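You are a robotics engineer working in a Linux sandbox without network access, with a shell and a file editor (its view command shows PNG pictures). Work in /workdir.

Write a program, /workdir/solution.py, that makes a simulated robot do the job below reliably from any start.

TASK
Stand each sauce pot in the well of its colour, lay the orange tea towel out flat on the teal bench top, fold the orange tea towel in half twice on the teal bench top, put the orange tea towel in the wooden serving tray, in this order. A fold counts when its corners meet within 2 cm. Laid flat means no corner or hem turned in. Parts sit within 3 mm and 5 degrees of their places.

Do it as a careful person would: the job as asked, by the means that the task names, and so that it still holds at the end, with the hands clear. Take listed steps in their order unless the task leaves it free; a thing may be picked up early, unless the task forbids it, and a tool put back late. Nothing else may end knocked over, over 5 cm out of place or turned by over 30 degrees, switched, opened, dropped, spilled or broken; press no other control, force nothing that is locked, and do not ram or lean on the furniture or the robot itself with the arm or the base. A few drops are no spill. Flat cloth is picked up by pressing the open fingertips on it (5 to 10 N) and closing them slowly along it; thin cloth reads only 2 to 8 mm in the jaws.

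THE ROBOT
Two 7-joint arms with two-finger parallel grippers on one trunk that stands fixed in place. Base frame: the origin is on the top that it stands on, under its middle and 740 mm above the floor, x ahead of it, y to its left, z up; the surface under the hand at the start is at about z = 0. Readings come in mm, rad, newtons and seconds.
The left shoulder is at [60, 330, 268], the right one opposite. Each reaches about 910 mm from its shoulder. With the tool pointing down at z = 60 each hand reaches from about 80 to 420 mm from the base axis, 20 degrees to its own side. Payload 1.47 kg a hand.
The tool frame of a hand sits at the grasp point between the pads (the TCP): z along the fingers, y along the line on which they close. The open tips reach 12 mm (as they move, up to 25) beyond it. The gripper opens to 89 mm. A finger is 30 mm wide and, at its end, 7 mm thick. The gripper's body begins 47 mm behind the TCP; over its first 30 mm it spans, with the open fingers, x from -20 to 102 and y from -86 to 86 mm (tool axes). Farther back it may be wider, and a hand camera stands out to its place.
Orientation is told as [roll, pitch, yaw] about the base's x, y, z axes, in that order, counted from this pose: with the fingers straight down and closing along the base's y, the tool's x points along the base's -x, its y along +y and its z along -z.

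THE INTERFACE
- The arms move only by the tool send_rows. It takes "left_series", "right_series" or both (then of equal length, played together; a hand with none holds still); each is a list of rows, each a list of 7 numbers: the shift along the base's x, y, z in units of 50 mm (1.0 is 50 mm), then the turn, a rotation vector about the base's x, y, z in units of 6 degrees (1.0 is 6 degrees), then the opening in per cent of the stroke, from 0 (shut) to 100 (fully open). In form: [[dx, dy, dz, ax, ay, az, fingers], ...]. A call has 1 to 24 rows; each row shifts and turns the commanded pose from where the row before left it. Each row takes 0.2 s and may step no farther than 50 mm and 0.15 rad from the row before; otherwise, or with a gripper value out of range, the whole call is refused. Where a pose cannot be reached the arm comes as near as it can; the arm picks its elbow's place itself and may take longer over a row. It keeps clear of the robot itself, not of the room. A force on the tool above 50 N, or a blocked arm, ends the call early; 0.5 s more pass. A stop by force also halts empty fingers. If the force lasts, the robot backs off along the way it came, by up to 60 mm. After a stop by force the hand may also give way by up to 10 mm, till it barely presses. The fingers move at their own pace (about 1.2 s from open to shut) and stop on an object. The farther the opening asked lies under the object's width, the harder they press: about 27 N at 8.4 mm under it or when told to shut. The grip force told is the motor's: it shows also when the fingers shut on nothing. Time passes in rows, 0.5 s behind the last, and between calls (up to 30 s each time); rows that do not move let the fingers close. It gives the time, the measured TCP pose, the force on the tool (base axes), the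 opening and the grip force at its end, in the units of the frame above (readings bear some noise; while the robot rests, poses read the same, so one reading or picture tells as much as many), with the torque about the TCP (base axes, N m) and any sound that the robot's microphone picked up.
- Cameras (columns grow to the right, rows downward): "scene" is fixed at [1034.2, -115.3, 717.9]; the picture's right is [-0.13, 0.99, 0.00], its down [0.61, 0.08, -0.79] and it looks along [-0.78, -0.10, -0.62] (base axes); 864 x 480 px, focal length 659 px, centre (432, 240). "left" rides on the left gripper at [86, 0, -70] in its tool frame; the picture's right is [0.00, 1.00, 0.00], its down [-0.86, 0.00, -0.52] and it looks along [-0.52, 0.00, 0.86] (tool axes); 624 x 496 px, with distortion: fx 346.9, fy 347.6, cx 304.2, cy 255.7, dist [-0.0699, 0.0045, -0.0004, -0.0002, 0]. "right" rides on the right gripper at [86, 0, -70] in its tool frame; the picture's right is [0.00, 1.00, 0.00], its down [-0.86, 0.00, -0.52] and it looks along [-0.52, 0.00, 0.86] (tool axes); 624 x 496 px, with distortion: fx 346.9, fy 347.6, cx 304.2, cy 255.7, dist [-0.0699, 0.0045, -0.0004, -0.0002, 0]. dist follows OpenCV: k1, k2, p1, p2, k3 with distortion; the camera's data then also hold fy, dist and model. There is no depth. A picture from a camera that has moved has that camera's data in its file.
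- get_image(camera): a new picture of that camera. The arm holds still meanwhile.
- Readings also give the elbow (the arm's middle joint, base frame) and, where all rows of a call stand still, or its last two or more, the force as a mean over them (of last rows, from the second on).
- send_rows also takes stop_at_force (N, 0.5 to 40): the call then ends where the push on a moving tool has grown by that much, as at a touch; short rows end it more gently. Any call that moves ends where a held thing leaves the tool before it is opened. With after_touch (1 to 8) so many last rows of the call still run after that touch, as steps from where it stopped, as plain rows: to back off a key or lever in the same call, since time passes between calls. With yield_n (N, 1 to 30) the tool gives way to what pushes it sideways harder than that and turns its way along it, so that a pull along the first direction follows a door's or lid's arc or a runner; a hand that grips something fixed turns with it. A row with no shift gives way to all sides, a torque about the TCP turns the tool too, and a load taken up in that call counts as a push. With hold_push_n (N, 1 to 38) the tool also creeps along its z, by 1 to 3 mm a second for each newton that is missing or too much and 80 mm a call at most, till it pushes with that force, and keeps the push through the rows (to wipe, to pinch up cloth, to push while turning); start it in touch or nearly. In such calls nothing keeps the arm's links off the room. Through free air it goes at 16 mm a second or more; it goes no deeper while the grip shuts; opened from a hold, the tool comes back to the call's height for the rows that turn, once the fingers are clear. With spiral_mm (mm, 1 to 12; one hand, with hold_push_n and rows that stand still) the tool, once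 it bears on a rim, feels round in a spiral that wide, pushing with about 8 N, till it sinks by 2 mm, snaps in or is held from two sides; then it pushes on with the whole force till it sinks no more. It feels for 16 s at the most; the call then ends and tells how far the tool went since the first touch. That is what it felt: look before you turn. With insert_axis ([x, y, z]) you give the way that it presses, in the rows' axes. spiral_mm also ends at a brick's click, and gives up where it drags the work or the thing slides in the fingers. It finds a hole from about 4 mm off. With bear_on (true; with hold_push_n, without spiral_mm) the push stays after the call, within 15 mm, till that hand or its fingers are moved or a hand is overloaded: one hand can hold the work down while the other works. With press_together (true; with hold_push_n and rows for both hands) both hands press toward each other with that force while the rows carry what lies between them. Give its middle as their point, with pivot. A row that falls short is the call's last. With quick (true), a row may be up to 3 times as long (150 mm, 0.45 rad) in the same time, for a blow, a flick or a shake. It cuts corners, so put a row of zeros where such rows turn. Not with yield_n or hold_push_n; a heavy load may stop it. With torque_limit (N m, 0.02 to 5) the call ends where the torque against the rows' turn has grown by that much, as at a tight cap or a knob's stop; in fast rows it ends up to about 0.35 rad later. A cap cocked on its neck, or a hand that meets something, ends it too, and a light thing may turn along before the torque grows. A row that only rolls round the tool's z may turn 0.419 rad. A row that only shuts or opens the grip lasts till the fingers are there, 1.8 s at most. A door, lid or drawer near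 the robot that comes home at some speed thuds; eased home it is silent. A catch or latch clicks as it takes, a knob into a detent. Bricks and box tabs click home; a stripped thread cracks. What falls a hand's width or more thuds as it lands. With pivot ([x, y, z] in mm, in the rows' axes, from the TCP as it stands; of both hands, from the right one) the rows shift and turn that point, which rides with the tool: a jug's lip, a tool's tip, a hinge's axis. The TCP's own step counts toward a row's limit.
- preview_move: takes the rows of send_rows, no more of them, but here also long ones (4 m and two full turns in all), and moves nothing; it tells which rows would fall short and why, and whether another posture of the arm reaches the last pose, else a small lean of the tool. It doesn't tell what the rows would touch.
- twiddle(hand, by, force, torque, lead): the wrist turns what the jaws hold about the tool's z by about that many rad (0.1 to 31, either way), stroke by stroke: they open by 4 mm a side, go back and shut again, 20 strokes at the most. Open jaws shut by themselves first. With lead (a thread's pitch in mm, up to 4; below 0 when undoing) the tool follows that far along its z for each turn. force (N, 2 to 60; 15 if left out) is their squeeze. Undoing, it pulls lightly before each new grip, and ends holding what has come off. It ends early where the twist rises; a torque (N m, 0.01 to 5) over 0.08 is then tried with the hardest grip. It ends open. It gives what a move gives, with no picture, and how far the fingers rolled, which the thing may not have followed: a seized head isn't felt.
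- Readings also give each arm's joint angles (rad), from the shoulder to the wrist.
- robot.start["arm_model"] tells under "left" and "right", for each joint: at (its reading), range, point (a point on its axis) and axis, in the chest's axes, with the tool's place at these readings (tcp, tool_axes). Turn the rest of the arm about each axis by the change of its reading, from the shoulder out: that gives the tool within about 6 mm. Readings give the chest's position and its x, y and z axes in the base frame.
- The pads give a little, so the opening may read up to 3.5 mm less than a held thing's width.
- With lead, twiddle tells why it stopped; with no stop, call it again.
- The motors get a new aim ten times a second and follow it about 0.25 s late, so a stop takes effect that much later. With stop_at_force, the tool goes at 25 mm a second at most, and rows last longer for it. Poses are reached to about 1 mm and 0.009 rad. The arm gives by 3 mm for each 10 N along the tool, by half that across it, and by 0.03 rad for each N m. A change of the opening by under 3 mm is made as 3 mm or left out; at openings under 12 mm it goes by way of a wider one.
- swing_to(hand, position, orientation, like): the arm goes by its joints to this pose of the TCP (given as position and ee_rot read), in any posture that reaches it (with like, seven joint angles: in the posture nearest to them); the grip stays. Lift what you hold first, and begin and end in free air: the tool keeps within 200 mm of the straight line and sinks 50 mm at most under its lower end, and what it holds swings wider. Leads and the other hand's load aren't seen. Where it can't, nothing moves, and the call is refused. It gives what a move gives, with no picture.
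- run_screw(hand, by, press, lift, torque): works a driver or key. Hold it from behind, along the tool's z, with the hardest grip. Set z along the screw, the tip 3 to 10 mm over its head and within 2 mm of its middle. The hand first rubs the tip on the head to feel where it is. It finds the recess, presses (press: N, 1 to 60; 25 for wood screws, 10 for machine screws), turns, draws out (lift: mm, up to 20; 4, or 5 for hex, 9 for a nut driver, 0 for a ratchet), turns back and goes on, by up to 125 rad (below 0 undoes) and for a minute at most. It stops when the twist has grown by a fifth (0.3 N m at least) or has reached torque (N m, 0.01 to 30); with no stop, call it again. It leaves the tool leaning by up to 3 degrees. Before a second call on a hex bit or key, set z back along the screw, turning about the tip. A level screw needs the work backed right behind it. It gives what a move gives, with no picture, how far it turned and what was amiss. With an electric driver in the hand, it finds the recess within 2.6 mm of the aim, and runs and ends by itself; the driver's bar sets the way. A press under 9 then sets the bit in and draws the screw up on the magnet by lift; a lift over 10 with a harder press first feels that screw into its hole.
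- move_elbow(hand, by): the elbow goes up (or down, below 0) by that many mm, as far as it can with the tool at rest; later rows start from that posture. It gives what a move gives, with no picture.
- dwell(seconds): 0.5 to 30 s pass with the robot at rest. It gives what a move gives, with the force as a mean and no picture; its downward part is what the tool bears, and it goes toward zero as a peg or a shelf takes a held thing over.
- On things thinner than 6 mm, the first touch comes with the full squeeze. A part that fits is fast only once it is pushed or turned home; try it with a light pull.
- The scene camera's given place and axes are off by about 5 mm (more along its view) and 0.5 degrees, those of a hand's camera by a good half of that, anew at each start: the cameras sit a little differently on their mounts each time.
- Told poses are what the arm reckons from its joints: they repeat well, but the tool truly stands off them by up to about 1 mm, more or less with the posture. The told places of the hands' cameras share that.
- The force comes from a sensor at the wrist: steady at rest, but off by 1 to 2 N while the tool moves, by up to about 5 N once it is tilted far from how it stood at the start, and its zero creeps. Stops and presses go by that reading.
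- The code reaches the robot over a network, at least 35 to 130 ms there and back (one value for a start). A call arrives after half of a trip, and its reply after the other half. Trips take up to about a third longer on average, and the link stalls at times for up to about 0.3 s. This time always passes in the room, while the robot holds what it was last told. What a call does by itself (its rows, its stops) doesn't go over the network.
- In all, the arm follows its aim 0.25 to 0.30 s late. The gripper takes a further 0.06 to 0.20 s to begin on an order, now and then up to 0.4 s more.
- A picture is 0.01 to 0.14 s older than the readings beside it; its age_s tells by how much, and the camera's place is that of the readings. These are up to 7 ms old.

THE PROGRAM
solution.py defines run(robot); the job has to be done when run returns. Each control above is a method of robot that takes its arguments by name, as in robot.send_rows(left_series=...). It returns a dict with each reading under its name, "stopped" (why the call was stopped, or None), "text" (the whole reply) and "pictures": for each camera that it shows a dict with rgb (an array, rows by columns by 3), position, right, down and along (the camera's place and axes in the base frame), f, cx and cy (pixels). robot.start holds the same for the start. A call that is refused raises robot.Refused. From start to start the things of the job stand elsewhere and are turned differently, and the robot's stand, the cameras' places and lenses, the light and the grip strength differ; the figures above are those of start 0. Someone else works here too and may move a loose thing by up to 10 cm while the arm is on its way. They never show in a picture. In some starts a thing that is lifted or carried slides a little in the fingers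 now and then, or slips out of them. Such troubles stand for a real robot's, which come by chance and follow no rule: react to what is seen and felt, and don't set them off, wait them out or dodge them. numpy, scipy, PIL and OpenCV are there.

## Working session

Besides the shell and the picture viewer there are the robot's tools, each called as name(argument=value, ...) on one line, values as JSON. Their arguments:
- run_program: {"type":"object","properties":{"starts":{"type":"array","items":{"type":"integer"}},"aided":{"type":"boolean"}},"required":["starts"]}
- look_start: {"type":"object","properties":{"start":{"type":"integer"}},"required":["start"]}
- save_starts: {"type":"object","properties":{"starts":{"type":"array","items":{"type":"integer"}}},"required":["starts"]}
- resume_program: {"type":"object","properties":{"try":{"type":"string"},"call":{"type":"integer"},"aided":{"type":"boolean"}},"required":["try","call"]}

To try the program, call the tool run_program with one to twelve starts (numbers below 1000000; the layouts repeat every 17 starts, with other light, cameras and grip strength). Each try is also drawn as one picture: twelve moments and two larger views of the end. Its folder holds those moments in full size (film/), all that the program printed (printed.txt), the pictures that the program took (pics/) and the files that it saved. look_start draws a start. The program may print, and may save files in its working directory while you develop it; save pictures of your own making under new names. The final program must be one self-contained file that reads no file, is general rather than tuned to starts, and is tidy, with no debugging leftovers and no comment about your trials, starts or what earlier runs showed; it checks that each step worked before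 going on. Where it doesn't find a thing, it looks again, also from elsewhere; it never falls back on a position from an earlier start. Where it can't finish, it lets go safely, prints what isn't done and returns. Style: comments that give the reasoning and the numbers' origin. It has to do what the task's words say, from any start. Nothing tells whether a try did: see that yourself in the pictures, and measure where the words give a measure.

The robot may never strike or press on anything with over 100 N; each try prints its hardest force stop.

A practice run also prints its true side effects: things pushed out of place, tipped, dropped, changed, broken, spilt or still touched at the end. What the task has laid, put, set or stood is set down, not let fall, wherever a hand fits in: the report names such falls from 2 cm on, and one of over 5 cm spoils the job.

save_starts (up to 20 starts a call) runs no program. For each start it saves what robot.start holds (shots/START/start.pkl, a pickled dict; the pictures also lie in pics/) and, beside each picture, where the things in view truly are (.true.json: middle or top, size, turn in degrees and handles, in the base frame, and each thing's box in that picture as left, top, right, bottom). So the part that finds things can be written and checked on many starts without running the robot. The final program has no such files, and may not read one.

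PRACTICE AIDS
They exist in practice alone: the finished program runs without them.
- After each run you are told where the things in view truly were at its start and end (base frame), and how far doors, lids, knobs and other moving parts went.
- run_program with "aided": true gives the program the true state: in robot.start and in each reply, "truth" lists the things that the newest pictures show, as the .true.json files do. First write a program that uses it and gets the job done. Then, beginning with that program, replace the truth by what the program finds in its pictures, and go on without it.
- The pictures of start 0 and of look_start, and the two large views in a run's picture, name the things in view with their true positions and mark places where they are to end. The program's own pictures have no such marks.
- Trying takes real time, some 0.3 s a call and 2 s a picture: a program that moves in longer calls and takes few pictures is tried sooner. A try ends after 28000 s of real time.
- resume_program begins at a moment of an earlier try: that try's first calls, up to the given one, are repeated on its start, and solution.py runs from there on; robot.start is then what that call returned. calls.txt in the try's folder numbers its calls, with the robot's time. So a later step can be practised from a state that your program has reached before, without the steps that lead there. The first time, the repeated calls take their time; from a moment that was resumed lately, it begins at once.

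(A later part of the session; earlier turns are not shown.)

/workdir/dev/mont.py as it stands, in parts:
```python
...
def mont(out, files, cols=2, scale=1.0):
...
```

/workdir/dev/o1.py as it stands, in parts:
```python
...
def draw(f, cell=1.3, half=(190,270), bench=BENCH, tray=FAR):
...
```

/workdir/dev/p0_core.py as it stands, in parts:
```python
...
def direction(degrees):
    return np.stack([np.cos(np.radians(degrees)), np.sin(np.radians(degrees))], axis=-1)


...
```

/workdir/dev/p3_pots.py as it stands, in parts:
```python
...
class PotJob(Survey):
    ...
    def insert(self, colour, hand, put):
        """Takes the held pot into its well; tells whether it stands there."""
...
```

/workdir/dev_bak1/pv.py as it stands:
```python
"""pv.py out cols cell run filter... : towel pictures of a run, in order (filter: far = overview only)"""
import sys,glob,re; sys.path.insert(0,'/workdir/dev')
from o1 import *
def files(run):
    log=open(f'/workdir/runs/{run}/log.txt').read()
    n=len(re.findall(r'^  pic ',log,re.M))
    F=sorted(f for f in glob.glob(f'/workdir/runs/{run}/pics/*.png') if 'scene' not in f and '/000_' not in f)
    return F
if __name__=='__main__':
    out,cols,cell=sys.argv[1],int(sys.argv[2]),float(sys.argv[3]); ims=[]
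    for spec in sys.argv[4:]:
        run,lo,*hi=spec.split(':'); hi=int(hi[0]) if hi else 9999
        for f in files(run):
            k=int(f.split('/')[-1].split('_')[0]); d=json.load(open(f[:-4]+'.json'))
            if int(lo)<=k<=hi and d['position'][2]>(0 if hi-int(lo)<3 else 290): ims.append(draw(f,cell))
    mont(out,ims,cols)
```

```bash
cd /workdir; cat dev/p1t_see.py; cat dev/dbg.py dev/e4.py dev/tl.sh
```

```text
# --------------------------------------------------------- finding the towel

# Measured in pictures of the towel lying flat: its sides, and how far inside a long and
# a short hem a pale stripe runs.
LONG, SHORT = 400.0, 280.0
STRIPE_IN, STRIPE_PITCH = (19.5, 39.0), 39.0

# The sides point away from the corner; the cloth lies anticlockwise from the first.
Corner = namedtuple("Corner", "place sides angle crooked")
Hem = namedtuple("Hem", "marks first last score")   # the axes there: along it, and inward
Tip = namedtuple("Tip", "place spot plain")


def disc(radius):
    return cv2.getStructuringElement(cv2.MORPH_ELLIPSE, (2 * radius + 1,) * 2)


def line_through(points):
    """A point on the best line, and its direction from the first point to the last."""
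    way = np.linalg.svd(points - points.mean(axis=0))[2][0]
    return points.mean(axis=0), way * np.sign(way @ (points[-1] - points[0]))


def crossing(p, a, q, b):
    return p + a * np.linalg.lstsq(np.c_[a, -b], q - p, rcond=None)[0][0]


def find_heap(views, bench, tray):
    """The crumpled towel as two posts to keep off, a wide low and a narrow high one."""
    grid = Grid(bench.min(axis=0), bench.max(axis=0), 4.0)
    orange = (grid.share(views, "orange", 25.0) > 0.3) & (depth_in(tray.footprint, grid.xy) < -10)
    points = outline(ndimage.binary_opening(ndimage.binary_closing(orange, iterations=3), iterations=2))
    if len(points) < 40:
        return []
    middle, radius = cv2.minEnclosingCircle(grid.place(points[:, ::-1]).astype(np.float32))
    return [(*middle, 0.9 * radius, 0, 40), (*middle, 0.5 * radius, 0, 90)]


class Outline:
    """The towel's outline on the level z, within the polygon `region`, from one picture:
    a point every 2 mm, anticlockwise. `free` tells where bare bench shows just outside
    it, so that it is the cloth's edge there and not that of something hiding the cloth.
    Wood is close to the towel's colour: all that `tray` hides is left out, and without a
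    tray to leave out, the towel is taken to lie on wood and only its orange counts."""

    def __init__(self, view, region, tray, z=2.0):
        self.view, self.z = view, z
        grid = Grid(region.min(axis=0), region.max(axis=0), 1.5)
        allowed = depth_in(region, grid.xy) > 0
        if tray is not None:
            foot, eye = tray.footprint, view.origin
            tops = eye[:2] + (foot - eye[:2]) * (eye[2] - z) / (eye[2] - WALL_Z)
            allowed &= depth_in(cv2.convexHull(np.r_[foot, tops].astype(np.float32))[:, 0], grid.xy) < -6
        orange, cloth = (((view.sample(view.mask[m], at(grid.xy, z)) > 0.5) & allowed).astype(np.uint8)
                         for m in ("orange", "cloth"))
        orange = cv2.morphologyEx(orange, cv2.MORPH_OPEN, np.ones((2, 2), np.uint8)) & orange
        mask = cv2.morphologyEx(orange, cv2.MORPH_CLOSE, disc(6))
        if tray is not None:
            # The pale stripes count only beside orange: the arms have nearly their colour.
            mask = cv2.morphologyEx(mask | cloth & cv2.dilate(orange, disc(9)), cv2.MORPH_CLOSE, disc(2))
        border = outline(cv2.morphologyEx(mask, cv2.MORPH_OPEN, disc(2)))
        self.found = len(border) > 60
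        if not self.found:
            return
        self.cells = grid.xy[cv2.fillPoly(np.zeros_like(mask), [border], 1) > 0]
        self.share = len(self.cells) * grid.cell ** 2 / (LONG * SHORT)   # of the flat towel's area
        self.middle = self.cells.mean(axis=0)
        points = ndimage.gaussian_filter1d(grid.place(border[:, ::-1]), 1.0, axis=0, mode="wrap")
        if cv2.contourArea(points.astype(np.float32), oriented=True) < 0:
            points = points[::-1]
        run = np.cumsum(np.linalg.norm(points - np.roll(points, 1, axis=0), axis=1))
        even = np.arange(0.0, run[-1], 2.0)
        points = np.stack([np.interp(even, run, c, period=run[-1]) for c in points.T], axis=1)
        along = np.roll(points, -2, axis=0) - np.roll(points, 2, axis=0)
        self.outward = -left_of(along) / np.maximum(np.linalg.norm(along, axis=1, keepdims=True), 1e-6)
        self.points = points + grid.cell / 2 * self.outward   # the border ran through the cells' middles
        teal = view.sample(view.mask["teal"], at(self.points + 6 * self.outward, z))
        self.free = ndimage.uniform_filter1d(teal, 7, mode="wrap") > 0.35

    def nearest(self, place):
        return int(np.linalg.norm(self.points - place, axis=1).argmin())

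    def depth(self, place):
        """How far a place lies inside the outline; below 0 outside."""
        return cv2.pointPolygonTest(self.points.astype(np.float32), tuple(map(float, place)), True)

    def stretch(self, i, first, last):
        """The outline from `first` to `last` mm past its point i; before it below 0."""
        return self.points[(i + np.linspace(first / 2, last / 2, 24).round().astype(int)) % len(self.points)]

    @cached_property
    def corners(self):
        """Where the outline turns outward by 35 degrees or more within 30 mm either way."""
        points, count = self.points, len(self.points)
        ahead, behind = (np.roll(points, k, axis=0) - points for k in (-15, 15))
        angles = np.degrees(np.arctan2(*behind.T[::-1]) - np.arctan2(*ahead.T[::-1])) % 360
        sharpest = ndimage.minimum_filter1d(angles, 25, mode="wrap")
        corners = []
        for i in np.nonzero((angles == sharpest) & (angles < 145))[0]:
            if self.free[(i + np.arange(-18, 19)) % count].mean() < 0.85:
                continue
            parts = self.stretch(i, 6, 52), self.stretch(i, -6, -52)
            (p, a), (q, b) = map(line_through, parts)
            meet = crossing(p, a, q, b)
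            crooked = float(np.std(parts[0] @ left_of(a)) + np.std(parts[1] @ left_of(b)))
            corners.append(Corner(meet if dist(meet, points[i]) < 12 else points[i], (a, b),
                                  (heading(b) - heading(a)) % 360, crooked))
        return corners

    @cached_property
    def box(self):
        """The tightest rectangle round it: middle, direction of the long side, size."""
        middle, size, yaw = cv2.minAreaRect(self.points.astype(np.float32))
        return np.array(middle), yaw + 90 * (size[0] < size[1]), np.array(sorted(size, reverse=True))

    @cached_property
    def frame(self):
        """That rectangle's corners, anticlockwise; the first two share a long side."""
        return rectangle(*self.box)

    @cached_property
    def spans(self):
        """The cloth's length and its width, each on seven lines spread over the rectangle."""
        middle, yaw, size = self.box
        local = (self.points - middle) @ direction([yaw, yaw + 90]).T
        return np.array([[np.ptp(local[np.abs(local[:, 1 - k] - line) < 2.5, k])
                          for line in np.linspace(-1, 1, 7) * max(size[1 - k] / 2 - 25, 0)] for k in (0, 1)])

    @cached_property
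    def cuts(self):
        """How much of each corner is missing: how far the cloth stays from where its two
        sides would meet. Unlike the rectangle's corner, that holds for skewed cloth too."""
        cuts = []
        for i in map(self.nearest, self.frame):
            meet = crossing(*line_through(self.stretch(i, 35, 110)), *line_through(self.stretch(i, -35, -110)))
            cuts.append(dist(meet, self.points[self.nearest(meet)]))
        return np.array(cuts)

    def hem_share(self, a, b, stripe_in):
        """How much of the outline from a anticlockwise to b is a true hem and not a fold,
        told by the pale stripe that runs `stripe_in` mm inside a hem."""
        i = self.nearest(a)
        part = self.stretch(i, 20, 2 * ((self.nearest(b) - i) % len(self.points)) - 20)
        inside = part[:, None] + np.outer(stripe_in + np.array([-2.5, 0, 2.5]), left_of(unit(b - a)))
        orange = self.view.sample(self.view.mask["orange"], at(inside, self.z))
        return float((orange.min(axis=1) < 0.3).mean())

    def weave(self, origin, along, inward, turns, span, cell):
        """Fits the stripes of flat cloth in a patch beside a hem. The patch's `cell` is
        given along the hem and inward, from a corner or a stripe's end at `origin`. It may
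        shift by `span` mm and turn. Returns the correlation, the origin and the turn."""
        u, v = Grid(*np.transpose(cell), 3.0).xy.reshape(-1, 2).T
        near = np.minimum(*(np.abs(x % STRIPE_PITCH - STRIPE_PITCH / 2) for x in (u + STRIPE_PITCH / 2, v)))
        stripes = (9.0 - near).clip(0, 6)   # 12 mm wide, and blurred
        stripes = unit(stripes - stripes.mean())
        shifts = Grid((-span, -span), (span + 1, span + 1), 2.0).xy.reshape(-1, 2)
        fits = []
        for turn in turns:
            axes = np.array([along, inward]) @ direction([turn, turn + 90])
            pale = self.view.sample(self.view.pale, at(origin + shifts[:, None] + np.c_[u, v] @ axes, self.z)).clip(0.5, 0.9)
            pale -= pale.mean(axis=1, keepdims=True)
            scores = pale @ stripes / (np.linalg.norm(pale, axis=1) + 0.2)
            fits.append((float(scores.max()), origin + shifts[scores.argmax()], axes))
        return max(fits, key=lambda f: f[0])

    @cached_property
    def hems(self):
        """The long hems that start at a true corner, told from a fold's corner by the
        stripes, each followed from stripe to stripe as far as it lies flat and uncovered."""
        hems = []
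        for corner in self.corners:
            a, b = corner.sides
            middle = heading(unit(a) + unit(b))
            fits = [self.weave(corner.place, *direction([middle - s, middle + s]), range(-15, 16, 5), 6, ((13, 62), (9, 50)))
                    for s in (45, -45)]
            score, origin, axes = max(fits, key=lambda f: f[0])
            if score < 0.72 or abs(corner.angle - 90) > 30:
                continue
            marks, first = [origin, origin + STRIPE_PITCH * axes[0]], axes
            while len(marks) < 10:
                fit, place, turned = self.weave(marks[-1] + STRIPE_PITCH * axes[0], *axes, (-6, -3, 0, 3, 6), 4, ((-26, 20), (8, 38)))
                # Where the stripes run on beyond it, the line is no hem.
                if fit < 0.75 or self.weave(place, *turned, (0,), 0, ((-26, 20), (-38, -8)))[0] > 0.7:
                    break
                marks.append(place)
                axes = turned
            hems.append(Hem(np.array(marks), first, axes, score))
        return hems

    def tip(self, way, near=None):
        """The end that lies farthest along `way`, of those within 60 mm of `near` if that
        is given: its place, the middle of the cloth 28 mm in from it, and whether it is
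        in plain view."""
        astray = 0 if near is None else np.linalg.norm(self.points - near, axis=1) > 60
        i = (self.points @ way - 1e4 * astray).argmax()
        ring = self.cells[np.abs(np.linalg.norm(self.cells - self.points[i], axis=1) - 28) < 6]
        plain = self.free[(i + np.arange(-10, 11)) % len(self.free)].mean() > 0.6
        return Tip(self.points[i], ring.mean(axis=0) if len(ring) else self.middle, plain)

    def still_fits(self, view):
        """Whether a later picture agrees with this outline to 8 mm, as far as it shows it."""
        inner, outer = (at(self.points[self.free] + d * self.outward[self.free], self.z) for d in (-8, 8))
        cloth, bench = view.mask["orange"], view.mask["teal"]
        agree = view.sample(cloth, inner).sum() + view.sample(bench, outer).sum()
        differ = view.sample(bench, inner).sum() + view.sample(cloth, outer).sum()
        return differ < 0.15 * agree + 5

import time as _time, traceback as _tb
np.set_printoptions(precision=2, suppress=True, linewidth=200)
def _f(x):
    if isinstance(x, (float, np.floating)): return '%.3g' % x if abs(x) < 100 else '%.0f' % x
    if isinstance(x, np.ndarray):
        m = np.abs(x).max() if x.size else 0
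        return str(np.round(x.astype(float), 2).tolist() if m < 5 else np.round(x.astype(float), 1).tolist() if m < 100 else np.round(x).astype(int).tolist()).replace(' ', '')
    if isinstance(x, (tuple, list)): return '(' + ' '.join(map(_f, x)) + ')'
    if isinstance(x, dict): return '{' + ' '.join(_f(np.array(v) if isinstance(v, list) else v) for v in x.values()) + '}'
    return str(x)
def LOG(*a):
    with open('log.txt', 'a') as f: print(*map(_f, a), file=f)
def truth(a, name):
    r = [x for x in a.now.get('truth') or [] if name in x['name']]
    return r[0] if r else None
def TRUE(a, name):
    t = truth(a, {'red': 'chilli', 'white': 'garlic', 'green': 'mint', 'yellow': 'mango'}.get(name, name))
    return t and {k: v for k, v in t.items() if k in (('own_corners', 'lies_open', 'top_z') if name == 'towel' else ('centre', 'tilt'))}
def DEBUG_LOOK(a):
    if a.aided: a.look('scene'); LOG('  scene', a.calls, TRUE(a, 'towel'))
def DEBUG_LIMIT(a):
    if a.now['time'] > T_LIMIT: raise GiveUp('time')
T_LIMIT = 950
class Dbg(TowelJob):
    calls = 0
    def note(self, reply):
        self.calls += 1
        if reply.get('stopped') and 'as was asked' not in reply['stopped']: LOG('   STOP', self.calls, reply['stopped'][:110])
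        for h in HANDS:
            if reply.get(h + '_elbow', [0])[0] < -100: LOG('   ELBOW', self.calls, h, np.array(reply[h + '_elbow']))
        return super().note(reply)
    def reaches(self, paths):
        self.calls += 1
        series = self.rows(paths, step=400.0, row_turn=1.5)
        try: text = self.robot.preview_move(**{h + "_series": r for h, r in series.items()})['text']
        except self.robot.Refused as e: text = 'short REFUSED ' + str(e)
        r = 'short' not in text
        if not r: LOG('   short', self.calls, [(h, p[-1].p, p[-1].yaw, p[-1].lean) for h, p in paths.items()], text[:260].replace('\n', ' '))
        return r
    pics = 0
    def look(self, camera):
        self.pics += 1
        return super().look(camera)
    def travel(self, hand, goal, *a, **k):
        r = super().travel(hand, goal, *a, **k)
        if not r: LOG('   no travel', self.calls, hand, self.pose(hand).p, goal.p, goal.yaw, goal.lean)
        return r
    def move(self, paths, step=48.0, **o):
        r = super().move(paths, step, **o)
        for h, p in paths.items():
            g = p if isinstance(p, Pose) else p[-1]
            if not r and self.off(h, g) > 8: LOG('   OFF', self.calls, h, self.pose(h).p, g.p, g.yaw, g.lean)
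        return r
def main(robot, *steps):
    j = Dbg(robot); j.aided = bool(robot.start.get('truth'))
    try:
        for s in steps: s(j)
    except GiveUp as e: LOG('GIVEUP', e); print('GIVEUP', e)
    except Exception: LOG(_tb.format_exc()); print(_tb.format_exc()[-300:])
    j.drop_all() if hasattr(j, 'lead') else None
    for h in HANDS: j.park(h)
    LOG('done', j.now['time'], _time.process_time())
def run(robot):
    main(robot, Dbg.survey, Dbg.calibrate, Dbg.stand_pots, Dbg.do_towel)
# towel log without truth
sed -n '/^area 1/,$p' runs/$1/log.txt | grep -vE "^(survey|  pairs|  scene|   ELBOW|left_|right_|   now|  end|area|   swivel|done|  hem|STATE -1|check)" | sed -E 's/^  pic #[0-9]+ [a-z]+ t ([0-9]+) \(([0-9.]+) \(\[[^]]*\] [-0-9.]+ (\[[^]]*\])\) (\[[^]]*\]) \[[^]]*\] (\[[^]]*\]).*/<\2 \4>/; s/ -> \[[^]]*\]//; s/^ +//; s/stopped in row//; s/; the comm.*//; s/\((left|right) \[[^]]*\] [-0-9.]+ ([0-9.]+)\)/\2/g; s/^pinch (\([^)]*\)).*/p\1/; s/^(span [0-9]+ -?1).*/\1/; s/^FLATTEN //; s/^TIDY drag (True|False) (\[[^]]*\]).* ([0-9]+)$/DRAG \2 \3/; s/^TIDY corner.* ([0-9.]+) ([0-9]+)$/CORNER \1 \2/; s/^length/l/' | cut -c1-${2:-70} | awk '/^(heap|trailed|hem|STATE|TRAY)/{printf "\n"} {printf "%s; ",$0}'; echo
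```

```bash
cd /workdir; cat dev/pv.py; for s in 11 31 37 39 47; do echo "== $s"; sh dev/tl.sh 033_start$s 50; done
```

```text
"""pv.py out cols cell regex run ... : top views of the towel pictures whose NEXT log line matches regex (prefix < : whose previous lines do)"""
import sys,glob,re; sys.path.insert(0,'/workdir/dev')
from o1 import *
def files(run):
    L=[l for l in open(f'/workdir/runs/{run}/log.txt') if not re.match(r'   (swivel|ELBOW)|  (pairs|scene)',l)]
    F=sorted((f for f in glob.glob(f'/workdir/runs/{run}/pics/*.png') if '/000_' not in f),key=lambda f:int(f.split('/')[-1].split('_')[0]))
    I=[i for i,l in enumerate(L) if l.startswith('  pic ')]
    if not I: return []
    if '#' in L[I[0]]: F=[F[int(re.search(r'#(\d+)',L[i]).group(1))-1] for i in I]
    else: F=[f for f in F if 'scene' not in f][-len(I):]
    return [(f,L[i],L[i+1].strip(),L[i-1].strip(),' '.join(l.strip()[:12] for l in L[max(0,i-4):i] if l.startswith(('  span','  drag')))) for f,i in zip(F,I)]
if __name__=='__main__':
    out,cols,cell,pat=sys.argv[1],int(sys.argv[2]),float(sys.argv[3]),sys.argv[4]; ims=[]
    for run in sys.argv[5:]:
        for f,l,nxt,prev,span in files(run):
            if re.search(pat[1:],prev) if pat[0]=='<' else re.search(pat[1:],span) and nxt.startswith('STATE') if pat[0]=='@' else re.search(pat,nxt):
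                im=draw(f,cell); cv2.putText(im,'t'+l.split()[4]+' '+span+' '+nxt[:34],(30,42),0,.4,(255,255,255),1)
                m=re.search(r'(\[\[.*?\]\])',l)
                if m:
                    for p in json.loads(m.group(1)): cv2.circle(im,draw.px(np.array(p[:2])),4,(0,0,255),1)
                ims.append(im)
    mont(out,ims,cols)
== 11
<0.193 [130,69]>; <0.184 [119,66]>; 
heap 205; <0.19 [82.7,22.6]>; p(1.9); <0.183 [108,39]>; 
heap 233; <0.185 [28.5,45.5]>; p(3.5); <0.268 [228,35]>; l 377; <0.0849 [91.9,50.8]>; p(2.4); span 433 -1; lay 0 0; <0.493 [152,43]>; <0.493 [151,42]>; 
heap 305; <0.179 [197,40]>; p(2.7); <0.228 [122,37]>; l 278; <0.377 [265,51]>; <0.375 [265,49]>; 
trailed 347; <0.335 [129,55]>; p(2.4); <0.366 [142,56]>; l 328; <0.142 [84.3,43.5]>; p(8.1); span 442 -1; lay 0 0; <0.598 [180,60]>; <0.588 [176,61]>; 
heap 416; <0.541 [180,73]>; p(2.7); <0.235 [107,33]>; l 324; <0.102 [91.5,59.4]>; p(2.7); span 410 -1; lay 0 0; <0.522 [60.0,58.3]>; 
heap 494; <0.49 [54.7,63.8]>; p(1.9); <0.264 [129,114]>; <0.26 [145,94]>; 
heap 524; <0.229 [105,74]>; p(3.2); <0.339 [103,57]>; l 302; <0.135 [49.2,45.3]>; p(4.1); span 386 -1; lay 0 0; <0.503 [150,49]>; 
heap 590; <0.444 [155,51]>; p(2.7); <0.298 [126,27]>; l 327; <0.147 [105,42]>; p(1.9); span 421 -1; lay 0 0; <0.56 [95.9,54.0]>; <0.556 [98.1,52.4]>; 
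heap 659; <0.325 [211,57]>; p(11.1); <0.252 [176,30]>; l 331; <0.0991 [58.8,32.9]>; p(2.4); span 416 -1; lay 0 0; <0.533 [205,39]>; <0.528 [210,31]>; 
heap 734; <0.423 [229,30]>; p(3.5); <0.284 [262,24]>; l 355; <0.107 [71.8,62.6]>; p(3.2); span 440 -1; lay 0 0; <0.547 [200,34]>; <0.538 [199,32]>; 
heap 802; <0.329 [226,26]>; p(3.2); <0.289 [293,28]>; l 383; <0.0998 [72.7,62.9]>; p(2.7); span 443 -1; lay 0 0; <0.564 [198,30]>; <0.562 [192,28]>; 
heap 883; <0.326 [122,30]>; p(4.1); <0.258 [272,42]>; l 371; <0.0863 [93.8,54.6]>; p(2.7); span 443 -1; lay 0 0; GIVEUP time; 
== 31
<0.194 [114,60]>; 
heap 387; <0.116 [120,30]>; p(0); p(4.8); <0.131 [104,35]>; l 197; <0.291 [190,47]>; <0.292 [188,45]>; 
trailed 442; <0.293 [221,47]>; 
heap 444; <0.257 [308,41]>; p(4); <0.128 [113,63]>; l 219; <0.353 [242,54]>; <0.354 [232,61]>; 
trailed 487; <0.153 [88.4,66.9]>; p(2.8); <0.273 [179,39]>; l 270; <0.458 [238,81]>; <0.451 [238,82]>; 
trailed 529; <0.379 [238,73]>; p(2.4); <0.412 [162,51]>; l 352; <0.12 [47.7,47.3]>; p(5.6); OFF 355 left [280,-228,67] [279,-232,74] 86.1 [0.0; span 444 -1; lay 0 0; <0.592 [179,53]>; <0.583 [179,51]>; 
heap 602; <0.55 [182,39]>; p(2.8); <0.296 [275,38]>; l 382; <0.0954 [82.3,69.2]>; p(3.6); span 444 -1; lay 0 0; <0.588 [59.9,40.1]>; 
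hem 670; p(2.4 7.2); span 291 1; lay 60 30; drag 60; <0.658 [212,133]>; 
heap 708; <0.431 [192,19]>; p(2.4); <0.351 [289,33]>; l 380; <0.111 [70.5,57.6]>; p(2.8); span 445 -1; lay 0 0; <0.593 [187,40]>; 
hem 784; p(3.2 6.8); span 286 1; lay 60 30; drag 60; <0.643 [247,131]>; <0.645 [244,133]>; 
hem 825; p(6.8 7.6); OFF 507 left [483,-201,67] [485,-202,74] 90.1 [0.0; span 287 1; lay 60 30; drag 65; <0.648 [247,135]>; <0.651 [232,137]>; 
hem 867; p(2.8 2.4); span 304 -1; lay 0 0; drag 80; <0.92 [383,258]>; DRAG [-1.0,-0.0] 908; drag 35; <0.974 [390,276]>; 
STATE 0 927; p(2.8 2.8); GIVEUP time; 
== 37
<0.256 [173,119]>; 
heap 232; <0.229 [76.1,53.0]>; p(3.2); <0.229 [195,31]>; l 270; <0.386 [90.9,28.9]>; <0.383 [90.6,46.6]>; 
trailed 276; <0.282 [34.5,96.9]>; p(3.2); <0.242 [72.6,40.5]>; l 307; <0.111 [94.3,67.3]>; p(2.8); span 416 -1; lay 0 0; <0.552 [201,50]>; <0.547 [200,48]>; 
heap 341; <0.508 [197,46]>; p(0.8); p(12); <0.294 [135,35]>; l 320; <0.144 [81.8,51.3]>; p(0.4); p(10.8); span 443 -1; lay 0 0; <0.694 [112,111]>; <0.69 [108,110]>; 
hem 434; p(2.4 2.4); span 306 1; lay 75 15; drag 50; <0.855 [378,239]>; DRAG [1.0,0.07] 476; drag 8.73; <0.879 [377,246]>; DRAG [-1.0,-0.06] 492; drag 47.4; <0.972 [386,276]>; DRAG [0.08,-1.0] 511; drag 52.4; <0.973 [395,270]>; 
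STATE 0 528; p(2.8 2.8); <0.503 [396,141]>; 
STATE 1 562; p(11.6); <0.274 [211,135]>; 
heap 588; <0.237 [139,134]>; p(2.8); <0.213 [67.2,46.0]>; l 239; <0.358 [67.9,41.3]>; <0.349 [67.5,38.9]>; 
trailed 628; <0.214 [100,39]>; p(3.6); <0.363 [106,36]>; l 353; <0.116 [56.1,74.4]>; p(2.4); span 443 -1; lay 0 0; <0.57 [70.1,35.7]>; <0.565 [68.2,34.1]>; 
heap 703; <0.492 [68.9,37.1]>; p(2.4); <0.36 [198,33]>; l 353; <0.139 [45.0,62.7]>; p(2.8); span 406 -1; lay 0 0; <0.646 [158,133]>; 
hem 772; p(2.4 2.4); span 306 1; lay 75 15; drag 50; <0.777 [88,209]>; DRAG [0.99,-0.12] 812; drag 25; <0.81 [124,212]>; DRAG [-0.99,0.17] 830; drag 20; <0.814 [125,210]>; DRAG [0.98,-0.17] 850; drag 25; <0.824 [146,214]>; DRAG [-0.98,0.18] 870; drag 15; <0.836 [161,211]>; DRAG [0.19,0.98] 888; drag 100; <0.844 [212,206]>; <0.842 [201,207]>; DRAG [-0.19,-0.98] 904; drag 100; <0.833 [159,210]>; <0.834 [157,210]>; CORNER 9.34 919; <0.852 [193,210]>; 
hem 936; p(2 2.4); span 311 -1; lay 0 0; drag 80; GIVEUP time; 
== 39
<0.275 [166,133]>; 
heap 209; <0.262 [60.8,94.7]>; p(9.9); <0.207 [190,24]>; l 339; <0.0899 [103,42]>; p(2.4); span 444 -1; lay 0 0; <0.463 [70.4,69.1]>; <0.457 [66.5,38.8]>; 
heap 284; <0.415 [65.6,85.3]>; p(2.4); <0.546 [242,60]>; 
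heap 312; <0.441 [90.6,56.0]>; p(0); p(4.1); <0.337 [115,33]>; l 331; <0.125 [55.4,65.1]>; p(2.7); span 434 -1; lay 0 0; <0.551 [231,35]>; <0.543 [230,32]>; 
hem 406; p(2.4 2.7); span 304 1; lay 45 45; drag 70; <0.843 [374,234]>; DRAG [1.0,-0.04] 451; DRAG [-1.0,0.04] 451; DRAG [1.0,-0.04] 451; DRAG [-1.0,0.04] 451; DRAG [0.04,1.0] 451; drag 64.3; <0.942 [394,259]>; 
heap 465; <0.507 [86,104]>; p(2.4); <0.316 [236,33]>; l 359; <0.117 [82.5,94.4]>; p(3.1); span 443 -1; lay 0 0; <0.566 [67.3,47.2]>; 
hem 546; MOVED; <0.578 [68.7,50.2]>; 
hem 557; MOVED; <0.576 [67.3,47.6]>; 
hem 568; MOVED; <0.577 [67.1,48.5]>; 
heap 579; <0.498 [214,55]>; p(7.1); <0.242 [177,35]>; l 326; <0.134 [95.4,53.5]>; p(7.1); span 431 -1; lay 0 0; <0.484 [86.8,65.2]>; <0.48 [97.2,65.7]>; 
hem 659; p(3.1 4.1); span 341 1; lay 45 15; drag 75; <0.6 [74.0,56.3]>; 
heap 704; <0.425 [70,153]>; p(2.4); <0.347 [270,28]>; l 383; <0.105 [70.2,55.3]>; p(11.2); span 444 -1; lay 0 0; <0.601 [213,38]>; 
hem 778; p(2.7 3.1); span 278 1; lay 45 60; drag 70; <0.594 [315,34]>; 
heap 821; <0.36 [145,27]>; p(2.7); <0.271 [130,31]>; l 401; <0.0653 [82.8,34.2]>; p(3.7); span 444 -1; lay 0 0; <0.593 [204,38]>; 
hem 903; p(2.7 4.1); span 268 1; lay 45 60; drag 70; <0.68 [247,30]>; 
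heap 948; <0.316 [133,51]>; p(2.7); <0.276 [218,29]>; l 388; <0.0771 [81.5,28.5]>; p(3.1); span 443 -1; lay 0 0; GIVEUP time; 
== 47
<0.248 [136,60]>; 
heap 188; <0.225 [106,24]>; p(3.6); <0.299 [121,50]>; l 284; <0.431 [109,42]>; <0.431 [101,35]>; 
trailed 230; <0.319 [95.8,56.8]>; p(2.7); <0.243 [226,42]>; l 345; <0.101 [110,54]>; p(2.7); span 444 -1; lay 0 0; <0.594 [216,30]>; <0.594 [216,29]>; 
heap 306; <0.084 [23.4,34.1]>; p(2.7); <0.283 [116,36]>; l 299; <0.603 [149,31]>; <0.604 [149,32]>; 
trailed 351; <0.0721 [75.3,29.6]>; p(2.7); <0.292 [135,41]>; l 336; <0.146 [69.6,49.3]>; p(2.4); span 438 -1; lay 0 0; <0.471 [68.2,35.7]>; <0.478 [67.6,35.3]>; 
heap 430; <0.168 [154,37]>; p(12.1); <0.265 [139,32]>; l 387; <0.108 [71.6,46.6]>; p(2.4); span 444 -1; lay 0 0; <0.461 [65.6,26.6]>; 
hem 500; p(6.8 0.3); OFF 333 left [342,-315,100] [343,-319,108] 56.9 [-; <0.458 [72.0,36.6]>; 
hem 523; p(4.8 2); span 268 1; lay 60 45; drag 70; <0.499 [190,33]>; 
heap 564; <0.235 [189,38]>; p(3.6); <0.245 [245,35]>; l 312; <0.115 [117,92]>; p(11.6); span 364 -1; lay 0 0; <0.401 [110,52]>; 
heap 629; <0.148 [122,32]>; p(3.6); <0.248 [151,27]>; l 297; <0.43 [259,55]>; <0.434 [251,56]>; 
hem 666; p(2.7 2.7); span 309 1; lay 60 45; drag 70; <0.365 [357,96]>; <0.363 [361,94]>; 
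heap 716; <0.194 [148,21]>; p(4.1); <0.241 [232,31]>; l 321; <0.126 [116,74]>; p(2.4); span 442 -1; lay 0 0; <0.554 [79.9,44.6]>; <0.561 [79.3,44.9]>; 
heap 788; <0.113 [41.0,36.2]>; p(2.7); <0.2 [131,29]>; l 282; <0.325 [236,59]>; <0.329 [192,62]>; 
trailed 832; <0.183 [184,54]>; p(6.5); <0.252 [248,31]>; l 348; <0.0986 [82.3,55.6]>; p(4.1); span 436 -1; lay 0 0; <0.532 [103,49]>; <0.543 [107,56]>; 
heap 913; <0.277 [90.9,34.4]>; p(4.4); <0.22 [120,38]>; l 335; <0.0814 [109,42]>; p(4.1); span 431 -1; lay 0 0; GIVEUP time; 
```

```bash
cd /workdir; cat dev/o1.py; cat > dev/pv2.py <<'E'
"""pv2.py out cols cell runs : before/after pictures of every hem lay, with pinch spots"""
import sys,glob,re; sys.path.insert(0,'/workdir/dev')
from o1 import *
out,cols,cell=sys.argv[1],int(sys.argv[2]),float(sys.argv[3]); ims=[]
for run in sys.argv[4:]:
    L=[l for l in open(f'/workdir/runs/{run}/log.txt')]
    F=sorted((f for f in glob.glob(f'/workdir/runs/{run}/pics/*.png') if '/000_' not in f),key=lambda f:int(f.split('/')[-1].split('_')[0]))
    pic=lambda l:F[int(re.search(r'#(\d+)',l).group(1))-1]
    for i,l in enumerate(L):
        if l.startswith('FLATTEN hem'):
            b=max(k for k in range(i) if L[k].startswith('  pic '))
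            e=next((k for k in range(i,len(L)) if L[k].startswith('STATE')),None)
            if e is None: continue
            seg=L[i:e]
            if not any(s.startswith('  span') for s in seg): continue
            a=max(k for k in range(e) if L[k].startswith('  pic '))
            for k in (b,a):
                im=draw(pic(L[k]),cell)
                m=re.search(r'(\[\[.*?\]\])',L[k])
                if m:
                    for p in json.loads(m.group(1)): cv2.circle(im,draw.px(np.array(p[:2])),4,(0,0,255),1)
                if k==b:
                    s=next(s for s in seg if s.startswith('  pinch'))
                    for m in re.finditer(r'\((?:left|right) (\[[^]]*\]) ([-0-9.]+) ([0-9.]+)\)',s):
                        p=np.array(json.loads(m.group(1))[:2]); d=direction(float(m.group(2))+90)*20
                        cv2.line(im,draw.px(p-d),draw.px(p+d),(255,0,0),2); cv2.putText(im,m.group(3),draw.px(p+8),0,.4,(0,0,0),1)
                else: cv2.putText(im,' '.join(s.strip()[:11] for s in seg if s.startswith(('  span','  drag'))),(30,42),0,.45,(255,255,255),1)
                ims.append(im)
mont(out,ims,cols)
E
python3 dev/pv2.py v/a.png 6 2.0 033_start31 033_start37 033_start39 033_start47
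```

```text
import sys, json, numpy as np, cv2, time
sys.path.insert(0,'/workdir/dev'); from mont import mont
exec(''.join(open('/workdir/dev/'+f).read() for f in ('p0_core.py','p1_see.py','p1t_see.py')))
BENCH=rectangle(np.array([200.,-100]),0,np.array([700,1400])); FAR=Tray((300,2000),0)
def load(f):
    d=json.load(open(f[:-4]+'.json')); d['rgb']=cv2.imread(f)[:,:,::-1]
    return d
def draw(f, cell=1.3, half=(190,270), bench=BENCH, tray=FAR):
    v=View(load(f)); o=Outline(v,bench,tray); draw.o=o
    mid=o.box[0] if o.found else np.array([350,-300.])
    g=Grid(mid-half,mid+half,cell)
    im=(v.sample(v.colour,at(g.xy,2)).clip(0,1)*255).astype(np.uint8)[:,:,::-1].copy()
    px=lambda p:tuple(int(round(c)) for c in g.index(p)[::-1])
    draw.px=px
    if o.found:
        for p,fr in zip(o.points[::2],o.free[::2]):
            c,r=px(p)
            if 0<=r<im.shape[0] and 0<=c<im.shape[1]: im[r,c]=(0,255,0) if fr else (255,0,255)
        for c in o.corners: cv2.circle(im,px(c.place),2,(255,0,0),-1)
        for h in o.hems:
            for m in h.marks: cv2.circle(im,px(m+6*h.first[1]*(1+(h.first[0]@left_of(h.first[1])>0))),2,(0,0,0) if h.first[0]@left_of(h.first[1])>0 else (255,255,0),-1)
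            cv2.putText(im,'%.2f/%d'%(h.score,len(h.marks)),px(h.marks[0]),0,.35,(255,255,255),1)
        if o.share>=.8:
            for c,u in zip(o.frame,o.cuts): cv2.putText(im,'%.0f'%u,px(c),0,.4,(255,255,255),1)
        cv2.putText(im,'%.2f %s %s'%(o.share,o.box[2].round().astype(int),o.spans.min(1).round().astype(int)),(30,28),0,0.4,(0,255,255),1)
    for x in range(-200,800,100): cv2.putText(im,str(x),(0,int(g.index((x,0))[0])+4),0,.35,(255,255,255),1)
    for y in range(-900,900,100): cv2.putText(im,'|'+str(y),(int(g.index((0,y))[1])-2,im.shape[0]-4),0,.35,(255,255,255),1)
    cv2.putText(im,'/'.join([p for p in f.split('/') if p not in('runs','pics','','workdir')])[:-4],(30,14),0,0.4,(0,255,255),1)
    return im
if __name__=='__main__':
    mont(sys.argv[1],[draw(f,cell=float(sys.argv[3])) for f in sys.argv[4:]],int(sys.argv[2]))
```

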